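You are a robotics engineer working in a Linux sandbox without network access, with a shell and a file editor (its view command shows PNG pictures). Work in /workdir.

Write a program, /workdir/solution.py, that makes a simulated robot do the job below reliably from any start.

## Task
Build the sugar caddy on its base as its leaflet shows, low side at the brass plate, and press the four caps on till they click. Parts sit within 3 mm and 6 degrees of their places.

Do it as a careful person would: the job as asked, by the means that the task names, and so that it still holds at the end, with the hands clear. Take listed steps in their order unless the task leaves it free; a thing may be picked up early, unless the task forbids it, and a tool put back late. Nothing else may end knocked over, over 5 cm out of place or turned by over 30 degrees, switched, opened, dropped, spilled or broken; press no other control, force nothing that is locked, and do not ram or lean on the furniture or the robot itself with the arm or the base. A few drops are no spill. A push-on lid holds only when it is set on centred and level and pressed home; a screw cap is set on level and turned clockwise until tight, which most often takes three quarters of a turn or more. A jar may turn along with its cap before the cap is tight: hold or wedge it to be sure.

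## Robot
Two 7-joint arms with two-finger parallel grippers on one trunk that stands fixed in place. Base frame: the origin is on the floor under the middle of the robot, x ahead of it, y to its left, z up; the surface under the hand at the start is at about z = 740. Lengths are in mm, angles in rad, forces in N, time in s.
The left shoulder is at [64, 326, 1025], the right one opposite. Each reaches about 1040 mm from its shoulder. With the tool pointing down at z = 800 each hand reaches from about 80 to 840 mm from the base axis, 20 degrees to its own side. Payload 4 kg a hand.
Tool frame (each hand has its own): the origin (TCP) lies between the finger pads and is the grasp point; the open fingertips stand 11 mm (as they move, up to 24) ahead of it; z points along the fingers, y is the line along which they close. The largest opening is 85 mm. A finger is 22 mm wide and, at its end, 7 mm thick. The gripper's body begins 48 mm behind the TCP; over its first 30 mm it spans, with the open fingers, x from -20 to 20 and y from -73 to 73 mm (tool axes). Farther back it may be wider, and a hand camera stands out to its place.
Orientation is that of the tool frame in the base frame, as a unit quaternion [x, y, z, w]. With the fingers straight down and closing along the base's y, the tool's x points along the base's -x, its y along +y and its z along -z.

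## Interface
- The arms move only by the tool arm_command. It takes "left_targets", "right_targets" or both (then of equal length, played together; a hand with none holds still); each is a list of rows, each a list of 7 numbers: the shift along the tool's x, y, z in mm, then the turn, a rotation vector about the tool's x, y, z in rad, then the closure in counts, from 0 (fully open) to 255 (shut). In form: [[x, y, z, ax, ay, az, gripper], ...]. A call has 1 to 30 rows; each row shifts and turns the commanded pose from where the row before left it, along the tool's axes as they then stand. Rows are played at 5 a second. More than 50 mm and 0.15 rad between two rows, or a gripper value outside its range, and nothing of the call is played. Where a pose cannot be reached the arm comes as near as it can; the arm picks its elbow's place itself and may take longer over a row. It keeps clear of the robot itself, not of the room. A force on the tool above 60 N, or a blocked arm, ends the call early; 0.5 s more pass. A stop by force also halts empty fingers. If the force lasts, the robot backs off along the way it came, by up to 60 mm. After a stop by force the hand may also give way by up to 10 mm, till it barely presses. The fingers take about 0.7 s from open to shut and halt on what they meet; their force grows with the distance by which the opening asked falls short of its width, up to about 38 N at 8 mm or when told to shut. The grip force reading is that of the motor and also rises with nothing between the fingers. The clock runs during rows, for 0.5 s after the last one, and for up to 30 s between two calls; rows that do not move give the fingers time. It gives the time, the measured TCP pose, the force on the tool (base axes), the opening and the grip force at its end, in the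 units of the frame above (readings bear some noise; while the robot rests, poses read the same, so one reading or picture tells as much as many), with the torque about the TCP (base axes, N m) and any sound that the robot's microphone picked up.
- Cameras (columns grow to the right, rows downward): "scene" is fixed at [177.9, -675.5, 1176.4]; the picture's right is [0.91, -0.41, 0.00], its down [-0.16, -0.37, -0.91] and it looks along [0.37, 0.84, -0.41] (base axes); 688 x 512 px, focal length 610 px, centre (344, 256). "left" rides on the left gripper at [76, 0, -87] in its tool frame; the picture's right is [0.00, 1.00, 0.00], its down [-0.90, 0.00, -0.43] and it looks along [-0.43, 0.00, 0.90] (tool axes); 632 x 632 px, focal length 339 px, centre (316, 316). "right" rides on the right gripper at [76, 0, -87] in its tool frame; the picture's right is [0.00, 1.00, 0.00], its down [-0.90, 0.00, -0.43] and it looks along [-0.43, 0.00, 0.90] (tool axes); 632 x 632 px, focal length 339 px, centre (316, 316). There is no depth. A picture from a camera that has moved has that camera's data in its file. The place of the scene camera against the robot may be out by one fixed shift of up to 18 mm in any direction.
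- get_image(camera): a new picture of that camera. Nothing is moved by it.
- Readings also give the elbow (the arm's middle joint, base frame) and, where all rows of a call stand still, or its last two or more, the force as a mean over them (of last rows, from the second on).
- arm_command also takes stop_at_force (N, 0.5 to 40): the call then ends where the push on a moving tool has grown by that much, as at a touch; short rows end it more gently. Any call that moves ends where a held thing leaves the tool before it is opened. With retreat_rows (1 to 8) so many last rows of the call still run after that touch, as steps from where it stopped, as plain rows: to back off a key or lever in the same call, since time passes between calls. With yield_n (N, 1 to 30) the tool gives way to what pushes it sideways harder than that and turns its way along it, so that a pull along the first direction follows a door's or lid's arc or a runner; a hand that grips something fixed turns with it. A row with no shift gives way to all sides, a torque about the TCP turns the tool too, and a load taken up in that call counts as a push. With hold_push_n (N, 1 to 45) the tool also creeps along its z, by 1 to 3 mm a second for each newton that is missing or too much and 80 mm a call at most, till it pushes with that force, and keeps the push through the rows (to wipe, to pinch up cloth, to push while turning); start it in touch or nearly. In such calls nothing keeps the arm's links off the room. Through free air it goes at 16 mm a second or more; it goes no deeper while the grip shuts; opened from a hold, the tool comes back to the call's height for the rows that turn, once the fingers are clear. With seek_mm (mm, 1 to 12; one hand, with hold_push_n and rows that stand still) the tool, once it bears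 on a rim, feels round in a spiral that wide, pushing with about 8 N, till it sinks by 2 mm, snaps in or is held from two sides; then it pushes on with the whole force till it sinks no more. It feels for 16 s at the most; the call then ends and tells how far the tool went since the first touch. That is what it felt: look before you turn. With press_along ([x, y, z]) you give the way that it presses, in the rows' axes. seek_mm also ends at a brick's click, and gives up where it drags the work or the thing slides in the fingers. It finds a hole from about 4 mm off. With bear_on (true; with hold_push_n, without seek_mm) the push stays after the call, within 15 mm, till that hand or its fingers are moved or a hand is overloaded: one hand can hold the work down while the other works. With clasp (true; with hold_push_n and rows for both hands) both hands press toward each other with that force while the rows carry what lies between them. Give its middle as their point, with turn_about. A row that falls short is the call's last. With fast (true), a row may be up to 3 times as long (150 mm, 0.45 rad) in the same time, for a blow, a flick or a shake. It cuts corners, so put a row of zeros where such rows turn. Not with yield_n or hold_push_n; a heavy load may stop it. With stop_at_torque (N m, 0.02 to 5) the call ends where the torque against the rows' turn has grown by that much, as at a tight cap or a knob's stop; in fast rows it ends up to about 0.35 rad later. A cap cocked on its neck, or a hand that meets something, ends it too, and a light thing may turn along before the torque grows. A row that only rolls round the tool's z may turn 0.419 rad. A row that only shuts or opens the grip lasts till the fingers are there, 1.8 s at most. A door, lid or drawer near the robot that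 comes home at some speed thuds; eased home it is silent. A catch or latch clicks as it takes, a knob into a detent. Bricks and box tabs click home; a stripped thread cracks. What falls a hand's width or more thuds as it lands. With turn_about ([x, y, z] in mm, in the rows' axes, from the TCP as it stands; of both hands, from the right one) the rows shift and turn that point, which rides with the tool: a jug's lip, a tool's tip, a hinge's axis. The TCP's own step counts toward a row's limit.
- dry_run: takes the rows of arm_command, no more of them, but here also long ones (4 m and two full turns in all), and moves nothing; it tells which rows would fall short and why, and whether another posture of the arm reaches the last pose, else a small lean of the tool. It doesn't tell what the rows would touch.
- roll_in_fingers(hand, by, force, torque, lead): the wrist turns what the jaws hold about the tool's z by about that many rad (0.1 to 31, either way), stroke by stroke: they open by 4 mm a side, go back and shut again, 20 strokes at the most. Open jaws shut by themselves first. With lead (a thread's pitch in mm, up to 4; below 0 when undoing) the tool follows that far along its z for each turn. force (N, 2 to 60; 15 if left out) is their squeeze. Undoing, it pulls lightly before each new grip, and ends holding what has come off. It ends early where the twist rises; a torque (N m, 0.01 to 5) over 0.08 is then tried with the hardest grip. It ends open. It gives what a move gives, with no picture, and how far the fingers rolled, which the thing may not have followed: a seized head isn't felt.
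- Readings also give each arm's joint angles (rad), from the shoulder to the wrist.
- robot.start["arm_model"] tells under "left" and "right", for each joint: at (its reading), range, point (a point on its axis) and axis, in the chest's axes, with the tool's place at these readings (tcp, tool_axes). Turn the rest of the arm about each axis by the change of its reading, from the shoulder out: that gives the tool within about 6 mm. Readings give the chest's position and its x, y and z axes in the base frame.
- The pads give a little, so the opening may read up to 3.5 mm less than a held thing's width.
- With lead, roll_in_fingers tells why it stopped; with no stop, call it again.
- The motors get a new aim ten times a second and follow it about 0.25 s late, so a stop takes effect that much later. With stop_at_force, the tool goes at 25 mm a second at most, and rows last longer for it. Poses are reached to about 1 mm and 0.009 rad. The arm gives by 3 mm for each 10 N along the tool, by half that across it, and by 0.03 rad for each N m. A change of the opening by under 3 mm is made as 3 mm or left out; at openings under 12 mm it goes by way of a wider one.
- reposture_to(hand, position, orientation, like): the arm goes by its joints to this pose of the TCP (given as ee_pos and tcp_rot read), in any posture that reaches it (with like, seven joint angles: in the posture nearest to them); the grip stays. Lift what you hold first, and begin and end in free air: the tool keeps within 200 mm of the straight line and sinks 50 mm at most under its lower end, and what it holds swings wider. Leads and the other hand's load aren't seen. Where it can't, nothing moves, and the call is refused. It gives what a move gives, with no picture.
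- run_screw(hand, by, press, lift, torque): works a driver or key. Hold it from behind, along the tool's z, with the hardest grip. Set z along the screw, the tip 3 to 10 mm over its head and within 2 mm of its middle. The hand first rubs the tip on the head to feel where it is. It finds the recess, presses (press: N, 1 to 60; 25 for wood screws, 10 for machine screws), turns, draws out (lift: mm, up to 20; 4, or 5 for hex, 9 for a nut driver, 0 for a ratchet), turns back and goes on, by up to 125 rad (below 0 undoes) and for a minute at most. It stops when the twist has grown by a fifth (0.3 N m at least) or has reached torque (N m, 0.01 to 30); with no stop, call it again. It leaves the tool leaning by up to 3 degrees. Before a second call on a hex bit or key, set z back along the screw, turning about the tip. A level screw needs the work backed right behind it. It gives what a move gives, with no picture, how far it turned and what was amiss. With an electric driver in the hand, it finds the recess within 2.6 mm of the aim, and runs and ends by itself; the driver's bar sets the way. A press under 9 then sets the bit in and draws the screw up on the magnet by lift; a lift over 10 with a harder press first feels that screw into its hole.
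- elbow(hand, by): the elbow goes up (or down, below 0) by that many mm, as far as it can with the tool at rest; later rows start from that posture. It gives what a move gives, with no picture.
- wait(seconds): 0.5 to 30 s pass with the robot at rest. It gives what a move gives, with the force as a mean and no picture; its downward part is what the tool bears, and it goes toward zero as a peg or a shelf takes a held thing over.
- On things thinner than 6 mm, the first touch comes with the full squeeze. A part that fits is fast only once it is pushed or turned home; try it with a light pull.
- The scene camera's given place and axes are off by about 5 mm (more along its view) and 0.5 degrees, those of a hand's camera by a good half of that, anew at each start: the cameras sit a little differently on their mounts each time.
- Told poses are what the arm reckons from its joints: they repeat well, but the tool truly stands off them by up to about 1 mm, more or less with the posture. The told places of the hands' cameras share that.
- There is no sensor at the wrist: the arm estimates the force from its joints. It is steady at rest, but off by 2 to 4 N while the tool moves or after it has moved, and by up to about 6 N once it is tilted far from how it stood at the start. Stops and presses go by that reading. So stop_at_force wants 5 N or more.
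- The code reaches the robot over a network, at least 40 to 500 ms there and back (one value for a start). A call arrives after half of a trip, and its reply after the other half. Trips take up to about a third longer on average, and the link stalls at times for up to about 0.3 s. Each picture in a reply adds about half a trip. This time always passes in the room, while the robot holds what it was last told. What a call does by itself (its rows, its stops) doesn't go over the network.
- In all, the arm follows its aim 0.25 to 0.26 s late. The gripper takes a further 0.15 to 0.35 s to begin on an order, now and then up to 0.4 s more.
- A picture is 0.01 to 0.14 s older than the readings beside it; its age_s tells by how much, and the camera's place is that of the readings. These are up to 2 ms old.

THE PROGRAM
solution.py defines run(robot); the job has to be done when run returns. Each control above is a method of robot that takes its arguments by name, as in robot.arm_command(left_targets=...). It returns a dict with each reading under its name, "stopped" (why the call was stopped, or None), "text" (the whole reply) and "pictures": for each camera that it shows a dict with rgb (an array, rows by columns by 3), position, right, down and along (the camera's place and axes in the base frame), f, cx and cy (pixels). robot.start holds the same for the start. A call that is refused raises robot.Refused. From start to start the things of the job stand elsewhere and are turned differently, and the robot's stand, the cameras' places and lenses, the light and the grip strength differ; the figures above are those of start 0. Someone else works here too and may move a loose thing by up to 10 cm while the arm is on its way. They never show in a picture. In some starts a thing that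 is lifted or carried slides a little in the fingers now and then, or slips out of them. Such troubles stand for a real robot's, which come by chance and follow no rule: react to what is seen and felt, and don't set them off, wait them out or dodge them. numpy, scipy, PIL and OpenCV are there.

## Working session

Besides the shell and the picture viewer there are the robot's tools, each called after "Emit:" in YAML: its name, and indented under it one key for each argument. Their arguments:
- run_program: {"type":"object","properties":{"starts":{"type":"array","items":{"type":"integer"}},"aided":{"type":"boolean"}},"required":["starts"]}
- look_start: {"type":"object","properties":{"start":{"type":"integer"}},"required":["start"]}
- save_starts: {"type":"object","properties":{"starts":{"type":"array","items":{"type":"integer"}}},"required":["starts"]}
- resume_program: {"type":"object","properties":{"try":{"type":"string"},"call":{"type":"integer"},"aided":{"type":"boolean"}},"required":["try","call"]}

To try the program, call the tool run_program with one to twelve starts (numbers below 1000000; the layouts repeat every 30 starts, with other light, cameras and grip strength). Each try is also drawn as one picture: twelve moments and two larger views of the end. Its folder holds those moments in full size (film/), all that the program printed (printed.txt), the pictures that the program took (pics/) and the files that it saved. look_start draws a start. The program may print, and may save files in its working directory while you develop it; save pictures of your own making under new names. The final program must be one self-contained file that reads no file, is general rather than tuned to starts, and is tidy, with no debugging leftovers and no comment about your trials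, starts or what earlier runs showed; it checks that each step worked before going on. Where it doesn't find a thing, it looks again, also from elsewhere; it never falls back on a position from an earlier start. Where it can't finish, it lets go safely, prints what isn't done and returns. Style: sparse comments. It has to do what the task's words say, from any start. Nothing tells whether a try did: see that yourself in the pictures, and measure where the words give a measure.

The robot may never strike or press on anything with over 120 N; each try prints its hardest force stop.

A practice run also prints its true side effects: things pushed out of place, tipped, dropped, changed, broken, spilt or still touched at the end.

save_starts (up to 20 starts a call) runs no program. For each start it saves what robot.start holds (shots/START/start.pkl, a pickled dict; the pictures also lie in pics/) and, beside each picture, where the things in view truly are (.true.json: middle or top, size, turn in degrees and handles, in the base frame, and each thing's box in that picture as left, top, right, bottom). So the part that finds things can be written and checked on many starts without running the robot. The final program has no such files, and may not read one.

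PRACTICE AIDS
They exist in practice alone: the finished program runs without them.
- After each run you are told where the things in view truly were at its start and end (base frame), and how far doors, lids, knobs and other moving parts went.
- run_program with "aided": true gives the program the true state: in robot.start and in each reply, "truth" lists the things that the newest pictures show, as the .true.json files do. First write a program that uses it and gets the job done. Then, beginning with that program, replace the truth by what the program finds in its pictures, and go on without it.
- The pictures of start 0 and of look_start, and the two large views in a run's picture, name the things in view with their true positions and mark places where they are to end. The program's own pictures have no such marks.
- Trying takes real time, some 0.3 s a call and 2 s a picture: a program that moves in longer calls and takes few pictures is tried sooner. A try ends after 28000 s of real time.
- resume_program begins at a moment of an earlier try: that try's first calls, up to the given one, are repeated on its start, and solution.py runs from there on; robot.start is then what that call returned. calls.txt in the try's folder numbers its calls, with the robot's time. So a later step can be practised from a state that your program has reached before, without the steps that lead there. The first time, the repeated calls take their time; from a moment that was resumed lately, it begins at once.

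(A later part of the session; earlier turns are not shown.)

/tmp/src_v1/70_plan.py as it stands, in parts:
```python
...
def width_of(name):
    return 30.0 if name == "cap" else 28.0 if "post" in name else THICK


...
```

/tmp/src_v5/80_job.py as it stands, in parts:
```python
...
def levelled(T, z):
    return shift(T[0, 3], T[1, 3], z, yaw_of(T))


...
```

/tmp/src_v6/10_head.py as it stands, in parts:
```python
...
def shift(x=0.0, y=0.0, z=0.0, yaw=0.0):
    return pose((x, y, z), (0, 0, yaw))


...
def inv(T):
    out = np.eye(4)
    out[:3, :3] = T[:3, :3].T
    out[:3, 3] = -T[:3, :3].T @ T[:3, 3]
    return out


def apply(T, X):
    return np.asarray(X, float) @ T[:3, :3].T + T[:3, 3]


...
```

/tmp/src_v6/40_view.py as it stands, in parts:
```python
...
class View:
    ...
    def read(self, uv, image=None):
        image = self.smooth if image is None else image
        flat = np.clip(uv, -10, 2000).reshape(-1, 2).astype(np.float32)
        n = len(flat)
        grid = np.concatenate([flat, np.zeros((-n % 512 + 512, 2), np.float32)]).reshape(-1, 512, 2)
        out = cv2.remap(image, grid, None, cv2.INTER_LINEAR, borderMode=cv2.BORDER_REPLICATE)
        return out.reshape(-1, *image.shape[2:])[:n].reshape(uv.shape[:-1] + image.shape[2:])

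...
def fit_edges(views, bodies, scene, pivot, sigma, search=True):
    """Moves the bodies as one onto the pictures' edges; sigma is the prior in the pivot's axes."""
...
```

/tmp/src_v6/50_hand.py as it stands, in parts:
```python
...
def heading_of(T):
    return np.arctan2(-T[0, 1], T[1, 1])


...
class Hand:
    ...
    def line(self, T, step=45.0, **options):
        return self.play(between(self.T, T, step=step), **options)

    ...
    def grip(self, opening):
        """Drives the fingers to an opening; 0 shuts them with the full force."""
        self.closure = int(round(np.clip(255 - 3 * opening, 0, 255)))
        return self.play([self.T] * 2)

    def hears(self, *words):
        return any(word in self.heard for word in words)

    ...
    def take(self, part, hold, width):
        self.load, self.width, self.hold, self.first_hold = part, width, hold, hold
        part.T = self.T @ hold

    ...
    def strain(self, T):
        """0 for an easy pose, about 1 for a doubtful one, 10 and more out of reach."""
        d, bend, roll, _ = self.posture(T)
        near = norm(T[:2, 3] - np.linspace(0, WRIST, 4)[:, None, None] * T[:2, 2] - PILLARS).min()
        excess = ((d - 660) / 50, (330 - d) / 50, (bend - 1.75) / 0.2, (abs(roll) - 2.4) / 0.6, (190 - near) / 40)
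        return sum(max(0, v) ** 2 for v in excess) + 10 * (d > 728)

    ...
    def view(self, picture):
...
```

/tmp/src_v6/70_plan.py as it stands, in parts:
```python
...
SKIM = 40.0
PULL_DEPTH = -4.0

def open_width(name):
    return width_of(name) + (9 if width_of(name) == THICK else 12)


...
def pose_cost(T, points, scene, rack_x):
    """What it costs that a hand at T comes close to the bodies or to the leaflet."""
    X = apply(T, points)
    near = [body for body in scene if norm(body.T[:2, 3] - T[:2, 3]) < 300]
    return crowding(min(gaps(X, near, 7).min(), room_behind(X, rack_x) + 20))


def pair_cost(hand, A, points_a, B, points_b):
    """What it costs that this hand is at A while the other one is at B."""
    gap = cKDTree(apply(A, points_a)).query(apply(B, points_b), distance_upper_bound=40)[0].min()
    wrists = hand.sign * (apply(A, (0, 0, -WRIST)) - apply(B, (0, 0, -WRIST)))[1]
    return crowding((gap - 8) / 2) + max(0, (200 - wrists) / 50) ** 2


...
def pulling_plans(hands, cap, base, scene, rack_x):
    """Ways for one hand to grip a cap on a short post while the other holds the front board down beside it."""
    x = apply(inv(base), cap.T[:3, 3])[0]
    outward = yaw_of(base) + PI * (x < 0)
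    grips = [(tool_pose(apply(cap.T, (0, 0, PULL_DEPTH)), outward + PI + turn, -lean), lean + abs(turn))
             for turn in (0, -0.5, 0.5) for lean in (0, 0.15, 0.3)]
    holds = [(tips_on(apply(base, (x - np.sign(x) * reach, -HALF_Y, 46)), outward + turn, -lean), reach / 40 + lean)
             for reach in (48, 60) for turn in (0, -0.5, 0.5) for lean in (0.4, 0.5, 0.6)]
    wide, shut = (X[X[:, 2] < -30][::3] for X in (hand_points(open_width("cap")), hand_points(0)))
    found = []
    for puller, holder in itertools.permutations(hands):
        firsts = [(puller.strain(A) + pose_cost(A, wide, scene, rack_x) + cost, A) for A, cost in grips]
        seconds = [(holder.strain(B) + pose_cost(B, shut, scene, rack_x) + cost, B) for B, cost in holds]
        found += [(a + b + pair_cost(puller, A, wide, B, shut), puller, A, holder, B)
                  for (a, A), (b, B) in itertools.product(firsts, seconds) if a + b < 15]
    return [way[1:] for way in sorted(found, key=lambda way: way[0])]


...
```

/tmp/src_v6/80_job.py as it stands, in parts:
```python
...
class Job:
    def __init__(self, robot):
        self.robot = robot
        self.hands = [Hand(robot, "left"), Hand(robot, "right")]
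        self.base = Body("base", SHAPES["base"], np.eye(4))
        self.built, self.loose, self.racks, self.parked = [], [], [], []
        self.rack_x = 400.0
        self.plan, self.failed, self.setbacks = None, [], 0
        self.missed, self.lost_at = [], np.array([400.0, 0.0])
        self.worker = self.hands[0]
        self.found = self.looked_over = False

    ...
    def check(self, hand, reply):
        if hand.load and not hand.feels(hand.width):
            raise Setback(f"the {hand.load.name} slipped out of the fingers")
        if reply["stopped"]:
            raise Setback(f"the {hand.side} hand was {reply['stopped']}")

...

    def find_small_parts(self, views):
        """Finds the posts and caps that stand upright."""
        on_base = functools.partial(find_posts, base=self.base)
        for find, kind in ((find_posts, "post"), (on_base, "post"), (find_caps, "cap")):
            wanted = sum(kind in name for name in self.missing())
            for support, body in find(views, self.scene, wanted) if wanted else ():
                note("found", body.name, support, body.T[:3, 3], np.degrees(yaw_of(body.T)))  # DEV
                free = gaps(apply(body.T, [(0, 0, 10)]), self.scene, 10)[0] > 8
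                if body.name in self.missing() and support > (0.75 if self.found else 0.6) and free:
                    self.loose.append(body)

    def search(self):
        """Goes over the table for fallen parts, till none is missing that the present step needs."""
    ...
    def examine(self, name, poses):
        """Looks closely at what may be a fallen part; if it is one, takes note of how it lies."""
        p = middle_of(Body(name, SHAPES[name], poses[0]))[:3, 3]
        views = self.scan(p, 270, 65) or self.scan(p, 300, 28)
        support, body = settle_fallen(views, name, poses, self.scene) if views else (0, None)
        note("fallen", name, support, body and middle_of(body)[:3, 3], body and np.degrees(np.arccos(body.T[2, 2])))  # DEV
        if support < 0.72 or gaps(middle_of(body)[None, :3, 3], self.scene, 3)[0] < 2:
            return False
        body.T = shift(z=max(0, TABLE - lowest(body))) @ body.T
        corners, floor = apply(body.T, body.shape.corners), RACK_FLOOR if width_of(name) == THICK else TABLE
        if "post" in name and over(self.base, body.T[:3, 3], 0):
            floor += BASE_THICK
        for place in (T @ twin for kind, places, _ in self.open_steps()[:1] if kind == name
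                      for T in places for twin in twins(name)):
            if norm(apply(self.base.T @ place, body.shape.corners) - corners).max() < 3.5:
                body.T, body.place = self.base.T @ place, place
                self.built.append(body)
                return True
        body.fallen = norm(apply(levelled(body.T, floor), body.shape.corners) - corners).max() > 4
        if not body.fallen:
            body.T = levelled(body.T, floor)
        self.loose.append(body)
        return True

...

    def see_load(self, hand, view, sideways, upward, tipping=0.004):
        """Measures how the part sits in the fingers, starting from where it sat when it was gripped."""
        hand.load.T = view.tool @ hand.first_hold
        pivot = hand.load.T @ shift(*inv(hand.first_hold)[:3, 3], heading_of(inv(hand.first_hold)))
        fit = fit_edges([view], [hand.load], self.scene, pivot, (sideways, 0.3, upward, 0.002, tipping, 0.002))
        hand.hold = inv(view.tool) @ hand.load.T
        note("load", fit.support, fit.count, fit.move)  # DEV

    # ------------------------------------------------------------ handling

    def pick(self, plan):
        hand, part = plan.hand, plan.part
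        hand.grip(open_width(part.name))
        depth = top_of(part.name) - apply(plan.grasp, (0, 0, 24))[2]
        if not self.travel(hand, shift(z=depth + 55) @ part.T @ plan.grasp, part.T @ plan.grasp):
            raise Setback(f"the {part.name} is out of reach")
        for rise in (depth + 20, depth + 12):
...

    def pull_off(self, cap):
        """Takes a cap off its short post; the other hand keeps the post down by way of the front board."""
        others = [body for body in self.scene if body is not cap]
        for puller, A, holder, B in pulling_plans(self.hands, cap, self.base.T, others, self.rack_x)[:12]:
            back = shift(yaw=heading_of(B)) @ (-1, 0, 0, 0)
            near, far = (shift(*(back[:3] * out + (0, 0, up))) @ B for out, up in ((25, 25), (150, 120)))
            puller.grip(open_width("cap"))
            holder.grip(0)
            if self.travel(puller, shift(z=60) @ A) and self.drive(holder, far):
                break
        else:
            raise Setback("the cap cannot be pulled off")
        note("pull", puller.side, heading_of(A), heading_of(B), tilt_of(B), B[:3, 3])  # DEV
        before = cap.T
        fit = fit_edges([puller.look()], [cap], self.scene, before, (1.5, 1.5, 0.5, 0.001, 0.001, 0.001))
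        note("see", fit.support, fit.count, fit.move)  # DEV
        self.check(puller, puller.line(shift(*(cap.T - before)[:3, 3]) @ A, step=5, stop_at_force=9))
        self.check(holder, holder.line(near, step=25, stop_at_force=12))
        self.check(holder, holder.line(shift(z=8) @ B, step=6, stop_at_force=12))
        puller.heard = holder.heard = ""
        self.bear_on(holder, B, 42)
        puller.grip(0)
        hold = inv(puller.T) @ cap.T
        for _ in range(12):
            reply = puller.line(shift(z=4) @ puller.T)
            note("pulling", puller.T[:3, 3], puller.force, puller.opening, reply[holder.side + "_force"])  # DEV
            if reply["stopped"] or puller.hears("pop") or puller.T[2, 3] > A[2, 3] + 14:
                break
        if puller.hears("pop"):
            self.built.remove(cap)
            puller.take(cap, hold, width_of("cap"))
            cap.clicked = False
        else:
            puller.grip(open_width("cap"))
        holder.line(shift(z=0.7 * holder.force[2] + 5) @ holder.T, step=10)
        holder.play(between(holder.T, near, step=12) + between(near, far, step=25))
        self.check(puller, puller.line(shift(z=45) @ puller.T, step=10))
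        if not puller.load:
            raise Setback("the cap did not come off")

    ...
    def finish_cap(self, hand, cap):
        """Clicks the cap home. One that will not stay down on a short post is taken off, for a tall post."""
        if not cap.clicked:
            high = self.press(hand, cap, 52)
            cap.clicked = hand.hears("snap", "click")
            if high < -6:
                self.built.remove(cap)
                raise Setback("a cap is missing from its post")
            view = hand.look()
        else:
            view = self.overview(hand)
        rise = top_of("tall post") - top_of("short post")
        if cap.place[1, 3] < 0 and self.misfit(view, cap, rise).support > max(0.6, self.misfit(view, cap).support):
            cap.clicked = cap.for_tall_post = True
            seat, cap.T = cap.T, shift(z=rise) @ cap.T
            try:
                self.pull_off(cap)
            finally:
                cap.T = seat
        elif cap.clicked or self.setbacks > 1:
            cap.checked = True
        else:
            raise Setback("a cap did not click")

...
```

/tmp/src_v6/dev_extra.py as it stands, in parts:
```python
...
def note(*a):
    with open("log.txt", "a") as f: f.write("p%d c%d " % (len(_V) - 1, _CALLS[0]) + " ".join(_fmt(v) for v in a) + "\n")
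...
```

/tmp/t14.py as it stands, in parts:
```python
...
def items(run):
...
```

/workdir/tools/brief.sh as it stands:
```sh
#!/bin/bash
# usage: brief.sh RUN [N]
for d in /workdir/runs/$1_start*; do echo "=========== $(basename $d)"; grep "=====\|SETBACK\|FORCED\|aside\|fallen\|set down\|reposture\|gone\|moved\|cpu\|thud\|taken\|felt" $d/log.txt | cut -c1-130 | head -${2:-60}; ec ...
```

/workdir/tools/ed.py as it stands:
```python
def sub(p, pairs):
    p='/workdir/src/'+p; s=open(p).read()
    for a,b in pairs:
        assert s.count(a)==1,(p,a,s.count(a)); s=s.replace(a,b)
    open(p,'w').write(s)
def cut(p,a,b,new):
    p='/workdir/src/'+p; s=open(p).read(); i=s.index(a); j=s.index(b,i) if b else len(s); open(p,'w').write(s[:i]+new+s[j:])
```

```bash
cd /workdir; cat tools/ed.py; cat > /tmp/e3.py <<'EOF'
exec(open('/workdir/tools/ed.py').read())
J='src/80_job.py'; P='src/70_plan.py'
cut(J,'    def see_load(self','    # ------------------------------------------------------------ handling','''    def see_load(self, hand, view, sideways, upward, tipping=0.004):
        """Measures how the part sits in the fingers; it may have slid down since it was gripped."""
        part, grasp, tried = hand.load, inv(hand.first_hold), []
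        for slide in (0, 15) if upward > 2 and part.name != "cap" else (0,):
            part.T = view.tool @ hand.first_hold @ shift(z=-slide)
            pivot = part.T @ shift(*grasp[:3, 3], heading_of(grasp))
            fit = fit_edges([view], [part], self.scene, pivot, (sideways, 0.3, upward, 0.002, tipping, 0.002))
            note("load", slide, fit.support, fit.count, fit.move)  # DEV
            tried.append((fit.support - slide / 300, part.T))
        part.T = max(tried, key=lambda t: t[0])[1]
        hand.hold = inv(view.tool) @ part.T

''')
sub(J,[('''        self.check(puller, puller.line(shift(*(cap.T - before)[:3, 3]) @ A, step=5, stop_at_force=9))
''','''        A = shift(*(cap.T - before)[:3, 3]) @ A
        self.check(puller, puller.line(A, step=5, stop_at_force=9))
'''),
('''        puller.grip(0)
        hold = inv(puller.T) @ cap.T
        for _ in range(12):
            reply = puller.line(shift(z=4) @ puller.T)
            note("pulling", puller.T[:3, 3], puller.force, puller.opening, reply[holder.side + "_force"])  # DEV
            if reply["stopped"] or puller.hears("pop") or puller.T[2, 3] > A[2, 3] + 14:
                break
        if puller.hears("pop"):
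            self.built.remove(cap)
            puller.take(cap, hold, width_of("cap"))
            cap.clicked = False
        else:
            puller.grip(open_width("cap"))
''','''        if self.tug(puller, A, cap) or self.tug(puller, shift(z=-PULL_DEEPER) @ A, cap):
            self.built.remove(cap)
            cap.clicked = False
'''),
('''    def pull_off(self, cap):''','''    def tug(self, hand, T, cap):
        """Grips the cap at T and pulls till it pops off or slides out of the fingers."""
        hand.line(T, step=5, stop_at_force=9)
        hand.grip(0)
        hold = inv(hand.T) @ cap.T
        for _ in range(14):
            reply = hand.line(shift(z=4) @ hand.T)
            note("pulling", hand.T[:3, 3], hand.force, hand.opening)  # DEV
            if hand.hears("pop"):
                hand.take(cap, hold, width_of("cap"))
                return True
            if reply["stopped"] or hand.T[2, 3] > T[2, 3] + 12:
                break
        hand.grip(open_width("cap"))
        return False

    def pull_off(self, cap):'''),
('''            cap.clicked = cap.for_tall_post = True
''','''            cap.clicked = cap.for_tall_post = True
            self.tall_caps = sum(body.for_tall_post for body in self.scene)
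'''),
('''        self.plan, self.failed, self.setbacks = None, [], 0
''','''        self.plan, self.failed, self.setbacks, self.tall_caps = None, [], 0, 0
'''),
('''    def find_small_parts(self, views):''','''    def note_found(self, part):
        """Takes note of a loose part; a cap is taken for the tall post's one if that has gone astray."""
        part.for_tall_post = part.name == "cap" and sum(body.for_tall_post for body in self.scene) < self.tall_caps
        self.loose.append(part)

    def find_small_parts(self, views):'''),
('''and free:
                    self.loose.append(body)''','''and free:
                    self.note_found(body)'''),
('''            body.T = levelled(body.T, floor)
        self.loose.append(body)''','''            body.T = levelled(body.T, floor)
        self.note_found(body)'''),
])
sub(P,[('PULL_DEPTH = -4.0','PULL_HEIGHT, PULL_DEEPER = 7.0, 11.0'),
('apply(cap.T, (0, 0, PULL_DEPTH))','apply(cap.T, (0, 0, PULL_HEIGHT))'),
('firsts = [(puller.strain(A) + pose_cost(A, wide, scene, rack_x) + cost, A) for A, cost in grips]',
 'firsts = [(puller.strain(A) + pose_cost(shift(z=-PULL_DEEPER) @ A, wide, scene, rack_x) + cost, A)\n                  for A, cost in grips]'),
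('pair_cost(puller, A, wide, B, shut), puller','pair_cost(puller, shift(z=-PULL_DEEPER) @ A, wide, B, shut), puller'),
])
EOF
python3 /tmp/e3.py && sed -i 's/note_found/add_loose/g' src/80_job.py && tools/build.sh
```

```text
def sub(p, pairs):
    p='/workdir/src/'+p; s=open(p).read()
    for a,b in pairs:
        assert s.count(a)==1,(p,a,s.count(a)); s=s.replace(a,b)
    open(p,'w').write(s)
def cut(p,a,b,new):
    p='/workdir/src/'+p; s=open(p).read(); i=s.index(a); j=s.index(b,i) if b else len(s); open(p,'w').write(s[:i]+new+s[j:])Traceback (most recent call last):
  File "/tmp/e3.py", line 3, in <module>
    cut(J,'    def see_load(self','    # ------------------------------------------------------------ handling','''    def see_load(self, hand, view, sideways, upward, tipping=0.004):
    ~~~^^^^^^^^^^^^^^^^^^^^^^^^^^^^^^^^^^^^^^^^^^^^^^^^^^^^^^^^^^^^^^^^^^^^^^^^^^^^^^^^^^^^^^^^^^^^^^^^^^^^^^^^^^^^^^^^^^^^^^^^^^^^^^^^^^^^^^^^^^^^^^^^^^^^^^^^^^^^^^^^^^^^^^^^^^^^^^^^
            """Measures how the part sits in the fingers; it may have slid down since it was gripped."""
            ^^^^^^^^^^^^^^^^^^^^^^^^^^^^^^^^^^^^^^^^^^^^^^^^^^^^^^^^^^^^^^^^^^^^^^^^^^^^^^^^^^^^^^^^^^^^
    ...<9 lines>...
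    
    
    ''')
    ^^^^
  File "<string>", line 7, in cut
FileNotFoundError: [Errno 2] No such file or directory: '/workdir/src/src/80_job.py'
```

```bash
cd /workdir; sed -i "s#J='src/80_job.py'; P='src/70_plan.py'#J='80_job.py'; P='70_plan.py'#" /tmp/e3.py; python3 /tmp/e3.py && sed -i 's/note_found/add_loose/g' src/80_job.py && tools/droptest.sh '{"front board":1,"back board":1,"end board":1}' 8
```

```text
2230 solution.py
```

Emit:
run_program:
  starts: [2,11,12,14]
  aided: true

```text
start 2: the program ran to its end; ended at 700 s after 558 calls; force stops 0; side effects: none; picture: runs/044_start2/film.png
truly, at the start (base frame, mm): caddy base middle [430.0, 100.0, 750.0], turned -90.0 degrees; short post middle [451.0, 270.0, 776.0], turned 86.0 degrees; short post middle [227.0, 3.0, 776.0], turned 40.0 degrees; tall post middle [258.0, 145.0, 792.0], turned 47.0 degrees; tall post middle [477.0, -80.0, 792.0], turned 95.0 degrees; low front board middle [405.0, 462.0, 775.0], turned 0.0 degrees; tall back board middle [405.0, 366.0, 791.0], turned 0.0 degrees; long divider middle [405.0, 414.0, 777.0], turned 0.0 degrees; long divider middle [405.0, 318.0, 777.0], turned 0.0 degrees; sloped end board middle [460.0, -118.0, 790.0], turned 0.0 degrees; sloped end board middle [460.0, -214.0, 790.0], turned 0.0 degrees; sloped divider middle [460.0, -166.0, 791.0], turned 0.0 degrees; sloped divider middle [460.0, -262.0, 791.0], turned 0.0 degrees; brass post cap middle [276.0, -196.0, 747.0], turned -15.0 degrees; brass post cap middle [242.0, -319.0, 747.0], turned -140.0 degrees; brass post cap middle [342.0, -142.0, 747.0], turned -77.0 degrees
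truly, at the end (base frame, mm): caddy base middle [430.0, 100.0, 750.0], turned -90.0 degrees; short post middle [352.0, 218.0, 784.0], turned -90.0 degrees; short post middle [352.0, -18.0, 784.0], turned 0.0 degrees; tall post middle [508.0, -18.0, 800.0], turned 90.0 degrees; tall post middle [508.0, 218.0, 800.0], turned 180.0 degrees; low front board middle [405.0, 132.0, 783.0], turned -89.0 degrees; tall back board middle [405.0, 366.0, 791.0], turned 0.0 degrees; long divider middle [405.0, 414.0, 777.0], turned 0.0 degrees; long divider middle [405.0, 318.0, 777.0], turned 0.0 degrees; sloped end board middle [460.0, -118.0, 790.0], turned 0.0 degrees; sloped end board middle [460.0, -214.0, 790.0], turned 0.0 degrees; sloped divider middle [460.0, -166.0, 791.0], turned 0.0 degrees; sloped divider middle [460.0, -262.0, 791.0], turned 0.0 degrees; brass post cap middle [276.0, -196.0, 747.0], turned -15.0 degrees; brass post cap middle [242.0, -319.0, 747.0], turned -140.0 degrees; brass post cap middle [342.0, -142.0, 747.0], turned -77.0 degrees
Setback: the front board slipped out of the fingers
Setback: the fallen front board cannot be gripped
Setback: the fallen front board cannot be gripped
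Setback: the fallen front board cannot be gripped
Setback: the fallen front board cannot be gripped
Setback: the fallen front board cannot be gripped
Setback: the fallen front board cannot be gripped
Setback: the fallen front board cannot be gripped
Not done: 1 x front board, 1 x back board, 2 x end board, 2 x long divider, 2 x sloped divider, 4 x cap

start 11: the program ran to its end; ended at 1015 s after 581 calls; force stops 0; side effects: none; picture: runs/044_start11/film.png
truly, at the start (base frame, mm): caddy base middle [429.0, 118.0, 750.0], turned 75.0 degrees; short post middle [243.0, 29.0, 776.0], turned -102.0 degrees; short post middle [226.0, -263.0, 776.0], turned 67.0 degrees; tall post middle [265.0, 207.0, 792.0], turned -171.0 degrees; tall post middle [230.0, 133.0, 792.0], turned 59.0 degrees; low front board middle [405.0, 462.0, 775.0], turned 0.0 degrees; tall back board middle [405.0, 366.0, 791.0], turned 0.0 degrees; long divider middle [405.0, 414.0, 777.0], turned 0.0 degrees; long divider middle [405.0, 318.0, 777.0], turned 0.0 degrees; sloped end board middle [460.0, -118.0, 790.0], turned 0.0 degrees; sloped end board middle [460.0, -214.0, 790.0], turned 0.0 degrees; sloped divider middle [460.0, -166.0, 791.0], turned 0.0 degrees; sloped divider middle [460.0, -262.0, 791.0], turned 0.0 degrees; brass post cap middle [215.0, -170.0, 747.0], turned -81.0 degrees; brass post cap middle [291.0, -320.0, 747.0], turned -127.0 degrees; brass post cap middle [283.0, -111.0, 747.0], turned -32.0 degrees
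truly, at the end (base frame, mm): caddy base middle [429.0, 118.0, 750.0], turned 75.0 degrees; short post middle [474.0, -17.0, 784.0], turned 75.0 degrees; short post middle [536.0, 211.0, 784.0], turned 165.0 degrees; tall post middle [323.0, 24.0, 800.0], turned -16.0 degrees; tall post middle [385.0, 252.0, 800.0], turned -105.0 degrees; low front board middle [505.0, 98.0, 783.0], turned 75.0 degrees; tall back board middle [355.0, 139.0, 799.0], turned 75.0 degrees; long divider middle [405.0, 414.0, 777.0], turned 0.0 degrees; long divider middle [405.0, 318.0, 777.0], turned 0.0 degrees; sloped end board middle [399.0, 3.0, 798.0], turned 165.0 degrees; sloped end board middle [461.0, 232.0, 798.0], turned 165.0 degrees; sloped divider middle [460.0, -166.0, 791.0], turned 0.0 degrees; sloped divider middle [460.0, -262.0, 791.0], turned 0.0 degrees; brass post cap middle [215.0, -170.0, 747.0], turned -81.0 degrees; brass post cap middle [291.0, -320.0, 747.0], turned -127.0 degrees; brass post cap middle [283.0, -111.0, 747.0], turned -32.0 degrees
Setback: the front board slipped out of the fingers
Setback: the back board slipped out of the fingers
Setback: the end board slipped out of the fingers

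start 12: the program ran to its end; ended at 875 s after 691 calls; force stops 0; side effects: none; picture: runs/044_start12/film.png
truly, at the start (base frame, mm): caddy base middle [532.0, 129.0, 750.0], turned -94.0 degrees; short post middle [544.0, -66.0, 776.0], turned 11.0 degrees; short post middle [372.0, 135.0, 776.0], turned -53.0 degrees; tall post middle [303.0, 182.0, 792.0], turned 122.0 degrees; tall post middle [332.0, -72.0, 792.0], turned 171.0 degrees; low front board middle [505.0, 462.0, 775.0], turned 0.0 degrees; tall back board middle [505.0, 366.0, 791.0], turned 0.0 degrees; long divider middle [505.0, 414.0, 777.0], turned 0.0 degrees; long divider middle [505.0, 318.0, 777.0], turned 0.0 degrees; sloped end board middle [560.0, -118.0, 790.0], turned 0.0 degrees; sloped end board middle [560.0, -214.0, 790.0], turned 0.0 degrees; sloped divider middle [560.0, -166.0, 791.0], turned 0.0 degrees; sloped divider middle [560.0, -262.0, 791.0], turned 0.0 degrees; brass post cap middle [322.0, -144.0, 747.0], turned 171.0 degrees; brass post cap middle [426.0, -316.0, 747.0], turned 89.0 degrees; brass post cap middle [453.0, -61.0, 747.0], turned 29.0 degrees
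truly, at the end (base frame, mm): caddy base middle [532.0, 129.0, 750.0], turned -93.0 degrees; short post middle [447.0, 15.0, 784.0], turned -4.0 degrees; short post middle [462.0, 251.0, 784.0], turned -93.0 degrees; tall post middle [617.0, 242.0, 800.0], turned 176.0 degrees; tall post middle [603.0, 7.0, 800.0], turned 87.0 degrees; low front board middle [455.0, 133.0, 783.0], turned -94.0 degrees; tall back board middle [607.0, 300.0, 776.0], turned 0.0 degrees; long divider middle [505.0, 414.0, 777.0], turned 0.0 degrees; long divider middle [505.0, 321.0, 777.0], turned 0.0 degrees; sloped end board middle [560.0, -118.0, 790.0], turned 0.0 degrees; sloped end board middle [560.0, -214.0, 790.0], turned 0.0 degrees; sloped divider middle [560.0, -166.0, 791.0], turned 0.0 degrees; sloped divider middle [560.0, -262.0, 791.0], turned 0.0 degrees; brass post cap middle [322.0, -144.0, 747.0], turned 171.0 degrees; brass post cap middle [426.0, -316.0, 747.0], turned 89.0 degrees; brass post cap middle [453.0, -61.0, 747.0], turned 29.0 degrees
Setback: not found: tall post
Setback: the front board slipped out of the fingers
Setback: the back board slipped out of the fingers
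Setback: the fallen back board cannot be gripped
Setback: the fallen back board cannot be gripped
Setback: the fallen back board cannot be gripped
Setback: the fallen back board cannot be gripped
Setback: the fallen back board cannot be gripped
Setback: the fallen back board cannot be gripped
Setback: the fallen back board cannot be gripped
Not done: 1 x back board, 2 x end board, 2 x long divider, 2 x sloped divider, 4 x cap

start 14: the program ran to its end; ended at 936 s after 716 calls; force stops 0; side effects: none; picture: runs/044_start14/film.png
truly, at the start (base frame, mm): caddy base middle [469.0, -5.0, 750.0], turned -89.0 degrees; short post middle [269.0, -94.0, 776.0], turned -123.0 degrees; short post middle [383.0, -363.0, 776.0], turned 102.0 degrees; tall post middle [275.0, -1.0, 792.0], turned 141.0 degrees; tall post middle [316.0, -174.0, 792.0], turned -3.0 degrees; low front board middle [455.0, 312.0, 775.0], turned 0.0 degrees; tall back board middle [455.0, 216.0, 791.0], turned 0.0 degrees; long divider middle [455.0, 264.0, 777.0], turned 0.0 degrees; long divider middle [455.0, 168.0, 777.0], turned 0.0 degrees; sloped end board middle [510.0, -268.0, 790.0], turned 0.0 degrees; sloped end board middle [510.0, -364.0, 790.0], turned 0.0 degrees; sloped divider middle [510.0, -316.0, 791.0], turned 0.0 degrees; sloped divider middle [510.0, -412.0, 791.0], turned 0.0 degrees; brass post cap middle [301.0, -226.0, 747.0], turned -118.0 degrees; brass post cap middle [266.0, -469.0, 747.0], turned 144.0 degrees; brass post cap middle [464.0, -216.0, 747.0], turned -62.0 degrees
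truly, at the end (base frame, mm): caddy base middle [469.0, -6.0, 750.0], turned -89.0 degrees; short post middle [388.0, 110.0, 784.0], turned -89.0 degrees; short post middle [393.0, -125.0, 784.0], turned 1.0 degrees; tall post middle [549.0, -122.0, 800.0], turned 91.0 degrees; tall post middle [545.0, 114.0, 800.0], turned -179.0 degrees; low front board middle [391.0, -8.0, 783.0], turned -89.0 degrees; tall back board middle [605.0, 75.0, 755.0], turned 91.0 degrees; long divider middle [455.0, 264.0, 777.0], turned 0.0 degrees; long divider middle [450.0, 168.0, 777.0], turned 0.0 degrees; sloped end board middle [510.0, -268.0, 790.0], turned 0.0 degrees; sloped end board middle [510.0, -364.0, 790.0], turned 0.0 degrees; sloped divider middle [510.0, -316.0, 791.0], turned 0.0 degrees; sloped divider middle [510.0, -412.0, 791.0], turned 0.0 degrees; brass post cap middle [301.0, -226.0, 747.0], turned -118.0 degrees; brass post cap middle [266.0, -469.0, 747.0], turned 144.0 degrees; brass post cap middle [464.0, -216.0, 747.0], turned -62.0 degrees
Setback: the tall post faces another way
Setback: the tall post faces another way
Setback: the tall post faces another way
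Setback: the tall post faces another way
Setback: the tall post faces another way
Setback: the tall post faces another way
Setback: the right hand was stopped in row 6 (right hand): the force on the tool changed by as much as was asked; the commanded pose now lies on the row's line, as far along as the tool got
Setback: the front board slipped out of the fingers
Setback: the back board slipped out of the fingers
Setback: the fallen back board cannot be gripped
Setback: the fallen back board cannot be gripped
Setback: the fallen back board cannot be gripped
Setback: the fallen back board cannot be gripped
Setback: the fallen back board cannot be gripped
Setback: the fallen back board cannot be gripped
Setback: the fallen back board cannot be gripped
Not done: 1 x back board, 2 x end board, 2 x long divider, 2 x sloped divider, 4 x cap
```

```bash
cd /workdir; tools/brief.sh 044 90 | grep -v "reposture\|post"
```

```text
=========== 044_start11
p46 c162 ===== front board left 0.77 [405.60 461.56 752.41] [0.00 -78.00 0.00] 0.22
p49 c178 FORCED DROP front board [479.02 380.07 919.86]
p49 c179 SETBACK the front board slipped out of the fingers
p71 c247 fallen front board 0.97 [414.70 507.88 744.81] 90.16
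p71 c250 ===== catch front board left 4.06 46.00 [-62.00 18.02 23.00] 0.16
p72 c255 aside 1.02 [483.30 9.01 871.52] True
p74 c267 taken 9.20 [-1.50 -1.00 2.20] [-0.06 0.11 -0.48 | -8.7 2.5 1.2]
p82 c297 ===== back board left 1.01 [405.67 365.56 752.48] [0.00 78.00 0.00] 0.22
p85 c314 EVENT 529.40 thud None 23.10 18.00 [417.00 75.30 963.40] [329.30 -541.00 1058.90]
p85 c314 FORCED DROP back board [417.83 75.62 963.42]
p85 c315 SETBACK the back board slipped out of the fingers
p103 c370 fallen back board 0.79 [401.94 90.69 799.30] 0.08
p103 c376 ===== catch back board left 2.86 9.00 [63.25 0.00 73.59] 45.08
p104 c381 aside 3.30 [300.36 -16.43 848.58] True
p106 c393 taken 9.20 [-0.70 -0.30 1.90] [0.47 -0.39 -0.42 | -0.0 -3.7 0.7]
p115 c424 ===== end board left 1.15 [460.24 -117.55 752.55] [118.00 0.00 0.00] 0.22
p118 c441 FORCED DROP end board [460.69 232.32 961.07]
p118 c442 SETBACK the end board slipped out of the fingers
p132 c490 fallen end board 0.87 [464.10 133.58 793.78] 90.36
p132 c493 ===== catch end board left 3.31 51.33 [-58.53 -11.36 24.99] 5.45
p133 c498 aside 0.99 [403.27 7.87 851.16] True
p135 c510 taken 9.20 [-3.10 -0.50 3.40] [0.82 0.46 0.11 | 0.9 4.5 -7.3]
p144 c541 ===== end board left 1.48 [460.43 -213.55 752.45] [118.00 0.00 0.00] 0.40
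p152 c581 cpu 51.46
dry failures: 1
=========== 044_start12
p54 c206 ===== front board left 0 [506.42 462.00 753.61] [0.00 -78.00 0.00] 0.40
p57 c221 EVENT 295.20 thud None 22.70 40.00 [536.80 196.10 956.10] [329.60 -540.10 1060.50]
p57 c221 FORCED DROP front board [537.45 195.84 955.71]
p57 c222 SETBACK the front board slipped out of the fingers
p75 c279 fallen front board 0.87 [531.16 189.89 782.84] 0.10
p75 c284 ===== catch front board right 2.48 9.00 [63.25 0.00 41.59] 44.99
p76 c289 aside 0.98 [540.48 22.82 836.14] True
p78 c301 taken 8.80 [0.00 1.50 1.50] [0.07 -0.47 -0.31 | 3.5 -3.9 4.9]
p86 c330 ===== back board left 0 [506.39 366.00 753.70] [0.00 78.00 0.00] 0.40
p89 c343 FORCED DROP back board [618.06 244.43 973.28]
p89 c344 SETBACK the back board slipped out of the fingers
p103 c392 fallen back board 0.90 [608.44 299.95 776.07] 29.78
p103 c392 SETBACK the fallen back board cannot be gripped
p117 c441 fallen back board 0.88 [608.14 299.98 775.90] 29.70
p117 c441 SETBACK the fallen back board cannot be gripped
p131 c491 fallen back board 0.90 [608.37 300.07 776.47] 29.60
p131 c491 SETBACK the fallen back board cannot be gripped
p145 c541 fallen back board 0.90 [608.34 299.85 776.15] 29.65
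p145 c541 SETBACK the fallen back board cannot be gripped
p159 c590 fallen back board 0.91 [608.40 300.11 776.28] 29.61
p159 c590 SETBACK the fallen back board cannot be gripped
p173 c639 fallen back board 0.90 [608.54 299.86 775.84] 29.68
p173 c639 SETBACK the fallen back board cannot be gripped
p187 c689 fallen back board 0.87 [608.27 300.15 776.61] 29.53
p187 c689 SETBACK the fallen back board cannot be gripped
p187 c691 cpu 77.74
dry failures: 8
=========== 044_start14
p45 c154 SETBACK the right hand was stopped in row 6 (right hand): the force on the tool changed by as much as was asked; the comm
p64 c231 ===== front board left 0.70 [453.86 312.11 752.39] [0.00 -78.00 0.00] 0.22
p67 c244 FORCED DROP front board [389.51 -8.48 942.49]
p67 c245 SETBACK the front board slipped out of the fingers
p81 c292 fallen front board 0.85 [324.15 -3.31 744.87] 90.41
p81 c297 ===== catch front board right 3.89 46.00 [62.00 -18.02 23.00] 0.42
p82 c302 aside 0.95 [405.00 -25.49 844.29] True
p84 c314 taken 8.80 [-0.80 1.10 -0.60] [-0.59 -0.20 0.50 | -0.8 -1.5 1.4]
p96 c352 ===== back board right 0 [454.04 216.11 752.27] [0.00 78.00 0.00] 0.40
p99 c368 FORCED DROP back board [544.08 -5.47 975.60]
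p99 c369 SETBACK the back board slipped out of the fingers
p113 c417 fallen back board 0.90 [603.48 74.38 755.08] 105.34
p113 c417 SETBACK the fallen back board cannot be gripped
p127 c467 fallen back board 0.94 [603.61 74.35 754.17] 105.22
p127 c467 SETBACK the fallen back board cannot be gripped
p141 c516 fallen back board 0.95 [603.53 74.39 754.71] 105.36
p141 c516 SETBACK the fallen back board cannot be gripped
p155 c566 fallen back board 0.94 [603.55 74.38 754.46] 105.21
p155 c566 SETBACK the fallen back board cannot be gripped
p169 c615 fallen back board 0.95 [603.29 74.46 753.99] 105.34
p169 c615 SETBACK the fallen back board cannot be gripped
p183 c664 fallen back board 0.95 [603.45 74.55 754.58] 105.46
p183 c664 SETBACK the fallen back board cannot be gripped
p197 c714 fallen back board 0.88 [603.55 74.63 753.98] 105.25
p197 c714 SETBACK the fallen back board cannot be gripped
p197 c716 cpu 65.39
dry failures: 0
=========== 044_start2
p40 c149 ===== front board left 0.77 [404.93 462.11 751.05] [0.00 -78.00 0.00] 0.22
p43 c164 EVENT 226.80 thud None 22.80 40.10 [430.80 145.00 963.90] [330.30 -540.20 1057.30]
p43 c164 FORCED DROP front board [431.30 145.45 963.83]
p43 c165 SETBACK the front board slipped out of the fingers
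p57 c212 fallen front board 0.52 [405.01 107.22 783.01] 0.04
p73 c260 fallen front board 0.80 [404.68 132.62 783.27] 0.08
p73 c260 SETBACK the fallen front board cannot be gripped
p87 c309 fallen front board 0.81 [404.95 132.63 782.97] 0.06
p87 c309 SETBACK the fallen front board cannot be gripped
p101 c359 fallen front board 0.81 [404.86 132.67 783.17] 0.14
p101 c359 SETBACK the fallen front board cannot be gripped
p115 c409 fallen front board 0.80 [404.83 132.58 783.63] 0.02
p115 c409 SETBACK the fallen front board cannot be gripped
p129 c458 fallen front board 0.88 [404.82 132.64 782.74] 0.07
p129 c458 SETBACK the fallen front board cannot be gripped
p143 c507 fallen front board 0.81 [404.89 132.53 782.71] 0.02
p143 c507 SETBACK the fallen front board cannot be gripped
p157 c556 fallen front board 0.81 [404.70 132.64 783.33] 0.11
p157 c556 SETBACK the fallen front board cannot be gripped
p157 c558 cpu 77.23
dry failures: 0
```

```bash
cd /workdir; grep -n "" runs/044_start14/log.txt | awk '{split($2,a,"c"); if (a[2]>=50 && a[2]<=200) print}' | cut -d: -f2- | cut -c1-170 | grep "found\|=====\|see\|SETB\|relay\|gripped\|EVENT\|gone" | head -60
```

```text
p12 c50 ===== short post left 0 [268.84 -94.55 740.00] [-118.00 -78.00 -12.00] -0.00
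p13 c54 see 0.98 195 [0.82 -0.67 -0.45 | 0.0 0.6 -23.5]
p14 c56 see 0.97 186 [0.15 -0.04 -1.04 | -0.1 -0.3 -0.6]
p14 c59 gripped short post 28.10 [0.10 -1.70 1.00] [0.07 -0.87 -0.25 | 3.7 -2.6 3.9]
p24 c84 ===== short post right 0 [382.73 -362.77 740.00] [118.00 -78.00 -12.00] -0.00
p25 c90 see 0.96 196 [-0.40 1.05 -0.73 | 0.5 -0.3 11.9]
p26 c92 see 0.98 188 [0.03 -0.69 -0.84 | 0.9 -0.6 -1.8]
p26 c95 gripped short post 28.10 [0.30 -1.30 0.80] [0.58 -0.42 0.27 | 6.4 -3.3 0.4]
p34 c116 ===== tall post right 0 [277.06 -1.96 740.00] [118.00 78.00 -12.00] -0.00
p35 c120 see 0.55 237 [1.05 -1.45 -0.17 | 0.9 0.1 -45.4]
p35 c120 SETBACK the tall post faces another way
p35 c120 ===== tall post right 0 [277.48 -0.39 740.00] [118.00 78.00 -12.00] -0.00
p36 c124 see 0.59 240 [1.06 4.36 0.01 | -0.2 0.9 -31.6]
p37 c126 see 0.62 225 [-0.01 0.29 -0.04 | -0.0 0.9 18.8]
p37 c126 SETBACK the tall post faces another way
p37 c126 ===== tall post right 0 [276.31 4.46 740.00] [118.00 78.00 -12.00] -0.00
p38 c130 see 0.62 237 [-0.40 -0.30 0.01 | 0.3 -0.0 -27.4]
p39 c132 see 0.64 223 [0.53 -0.14 0.18 | 0.3 0.1 -6.0]
p39 c132 SETBACK the tall post faces another way
p39 c132 ===== tall post right 0 [276.56 4.70 740.00] [118.00 78.00 -12.00] -0.00
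p40 c136 see 0.61 238 [-0.49 0.04 0.04 | -0.2 0.3 9.7]
p40 c136 SETBACK the tall post faces another way
p40 c136 ===== tall post right 0 [276.18 4.55 740.00] [118.00 78.00 -12.00] -0.00
p41 c140 see 0.62 237 [-0.16 -0.54 0.05 | 0.5 0.1 -2.7]
p42 c142 see 0.61 225 [-0.03 -0.06 -0.09 | -0.0 -0.1 15.2]
p42 c142 SETBACK the tall post faces another way
p42 c142 ===== tall post right 0 [276.81 4.62 740.00] [118.00 78.00 -12.00] -0.00
p43 c146 see 0.62 240 [-0.26 -0.21 -0.04 | 0.1 0.1 -7.1]
p43 c146 SETBACK the tall post faces another way
p43 c146 ===== tall post right 0 [276.50 4.30 740.00] [118.00 78.00 -12.00] -0.00
p44 c150 see 0.64 237 [-0.17 0.05 -0.06 | 0.4 0.1 -17.7]
p45 c152 see 0.64 225 [0.61 -0.04 -0.23 | 0.4 -0.3 9.3]
p45 c154 EVENT 186.30 None stopped in row 6 (right hand): the force on the tool changed by as much as was asked; the commanded pose now l 40.00 40.00 [332.00 540.60 1061.
p45 c154 SETBACK the right hand was stopped in row 6 (right hand): the force on the tool changed by as much as was asked; the commanded pose now lies on the row's line, a
p51 c182 gone tall post [276.30 4.72 740.00]
p51 c182 found tall post 0.82 [274.15 -0.37 740.00] 141.24
p51 c182 found short post 0.47 [239.45 -12.19 740.00] -94.26
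p51 c182 ===== tall post right 0 [274.15 -0.37 740.00] [118.00 78.00 -12.00] -0.00
p52 c186 see 0.96 240 [-0.33 0.94 -0.63 | -0.7 -1.2 5.2]
p53 c188 see 0.96 228 [-0.27 -0.14 -0.67 | -0.5 -1.1 -1.5]
p53 c191 gripped tall post 28.10 [0.30 -0.70 1.70] [0.91 -0.16 -0.41 | 1.8 0.9 -3.8]
```

```bash
cd /workdir; grep "found\|rack\|lens" runs/044_start14/log.txt | head -16 | cut -c1-140; python3 tools/fits.py 044_start14 1 3 35 36 37 3: 4: 5:
```

```text
p8 c36 lens right 6 [-1.77 -0.25 1.40 | 1.8 0.7 1.3 0.09 1.34 -0.02 -0.00] 4.36
p11 c47 lens left 6 [-0.15 0.83 -1.61 | 3.3 -3.9 0.8 0.14 -0.69 -0.13 0.00] 10.37
p11 c47 rack 0.93 [454.14 168.11 752.21]
p11 c47 rack 0.93 [509.91 -411.39 752.32]
p11 c47 found short post 0.93 [268.84 -94.55 740.00] -121.46
p11 c47 found tall post 0.93 [316.11 -174.01 740.00] -3.17
p11 c47 found short post 0.92 [382.73 -362.77 740.00] 102.07
p11 c47 found tall post 0.66 [277.06 -1.96 740.00] 117.11
p11 c47 found short post 0.51 [697.87 340.67 740.00] -26.56
p11 c47 found cap 0.86 [301.01 -225.67 740.00] 0.00
p11 c47 found cap 0.83 [266.23 -468.84 740.00] 0.00
p11 c47 found cap 0.67 [421.83 -468.54 740.00] -0.00
p11 c47 found cap 0.66 [463.86 -215.46 740.00] -0.00
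p51 c182 found tall post 0.82 [274.15 -0.37 740.00] 141.24
p51 c182 found short post 0.47 [239.45 -12.19 740.00] -94.26
```

View /workdir/view/a.png

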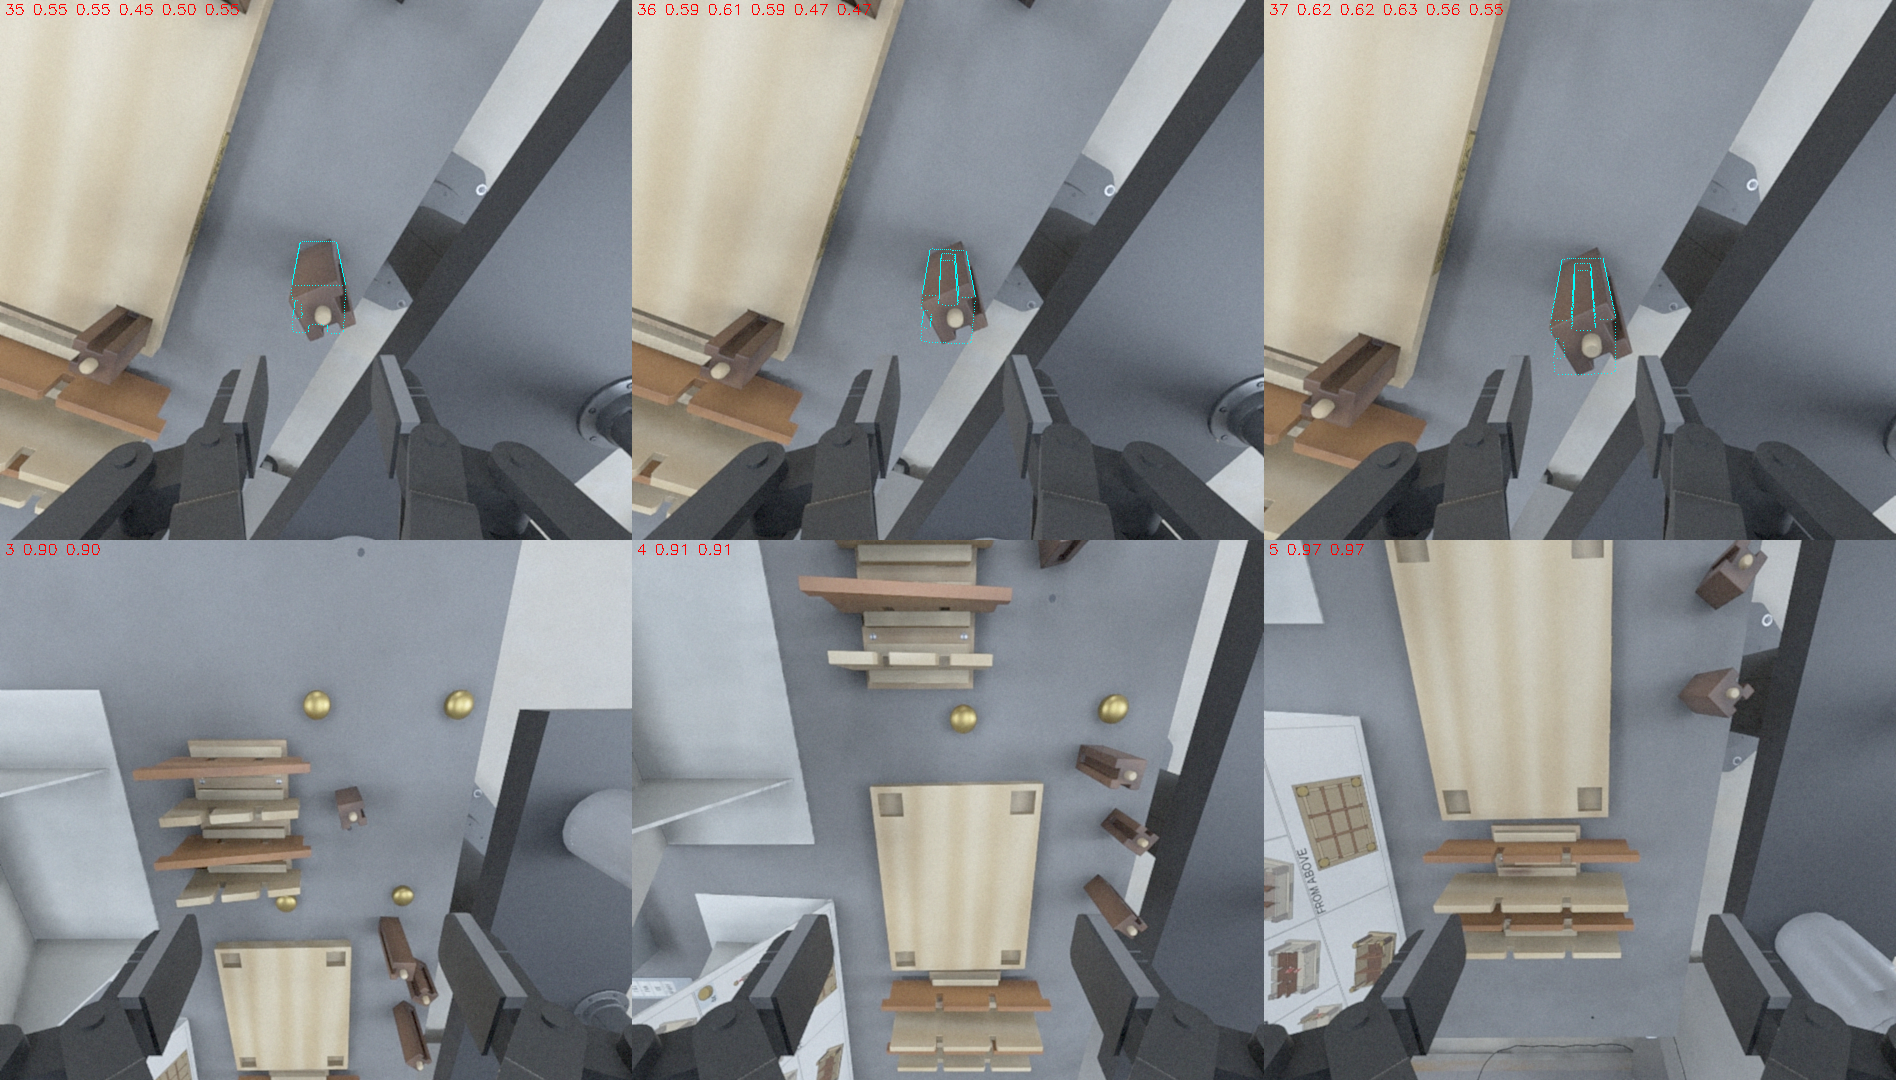

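```bash
cd /workdir; python3 - <<'EOF'
import glob,re,collections,numpy as np
S=collections.defaultdict(list)
for f in glob.glob('runs/0[234][0-9]_start*/log.txt'):
    if int(f[5:8])<25: continue
    name=None
    for l in open(f):
        m=re.search(r'===== (catch )?(\w+( post| board| divider)?)',l)
        if m: name=(m.group(1) or '')+m.group(2)
        m=re.search(r' see (\d\.\d+)',l)
        if m and name: S[name].append(float(m.group(1)))
for k,v in S.items(): print(k,len(v),np.sort(v)[:18] if 'post' in k else np.sort(v)[:6],np.median(v))
EOF
python3 tools/fits.py 044_start12 1 2 100: 101: ; cp view/a.png view/b.png; python3 tools/fits.py 044_start14 1 2 110: 111: ; python3 -c "
import cv2,numpy as np
a,b=cv2.imread('/workdir/view/b.png'),cv2.imread('/workdir/view/a.png'); cv2.imwrite('/workdir/view/a.png',np.vstack([a,b]))"
```

```text
short post 97 [0.64 0.8  0.85 0.89 0.89 0.9  0.91 0.91 0.91 0.92 0.92 0.92 0.92 0.92
 0.93 0.93 0.93 0.93] 0.96
tall post 94 [0.55 0.59 0.61 0.61 0.62 0.62 0.62 0.62 0.64 0.64 0.64 0.89 0.9  0.91
 0.91 0.91 0.92 0.93] 0.96
front board 22 [0.92 0.92 0.92 0.92 0.93 0.93] 0.95
back board 18 [0.88 0.89 0.91 0.91 0.91 0.91] 0.935
end board 28 [0.83 0.84 0.85 0.87 0.87 0.88] 0.92
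long divider 24 [0.84 0.84 0.84 0.85 0.86 0.88] 0.905
sloped divider 24 [0.84 0.86 0.88 0.89 0.9  0.91] 0.92
cap 71 [0.38 0.75 0.84 0.88 0.89 0.9 ] 0.95
catch short post 9 [0.79 0.85 0.87 0.88 0.94 0.95 0.96 0.98 0.99] 0.94
catch tall post 6 [0.83 0.83 0.87 0.87 0.9  0.97] 0.87
catch cap 4 [0.55 0.58 0.62 0.95] 0.6
catch front board 3 [0.94 0.97 0.99] 0.97
catch back board 1 [0.95] 0.95
catch end board 1 [0.82] 0.82
```

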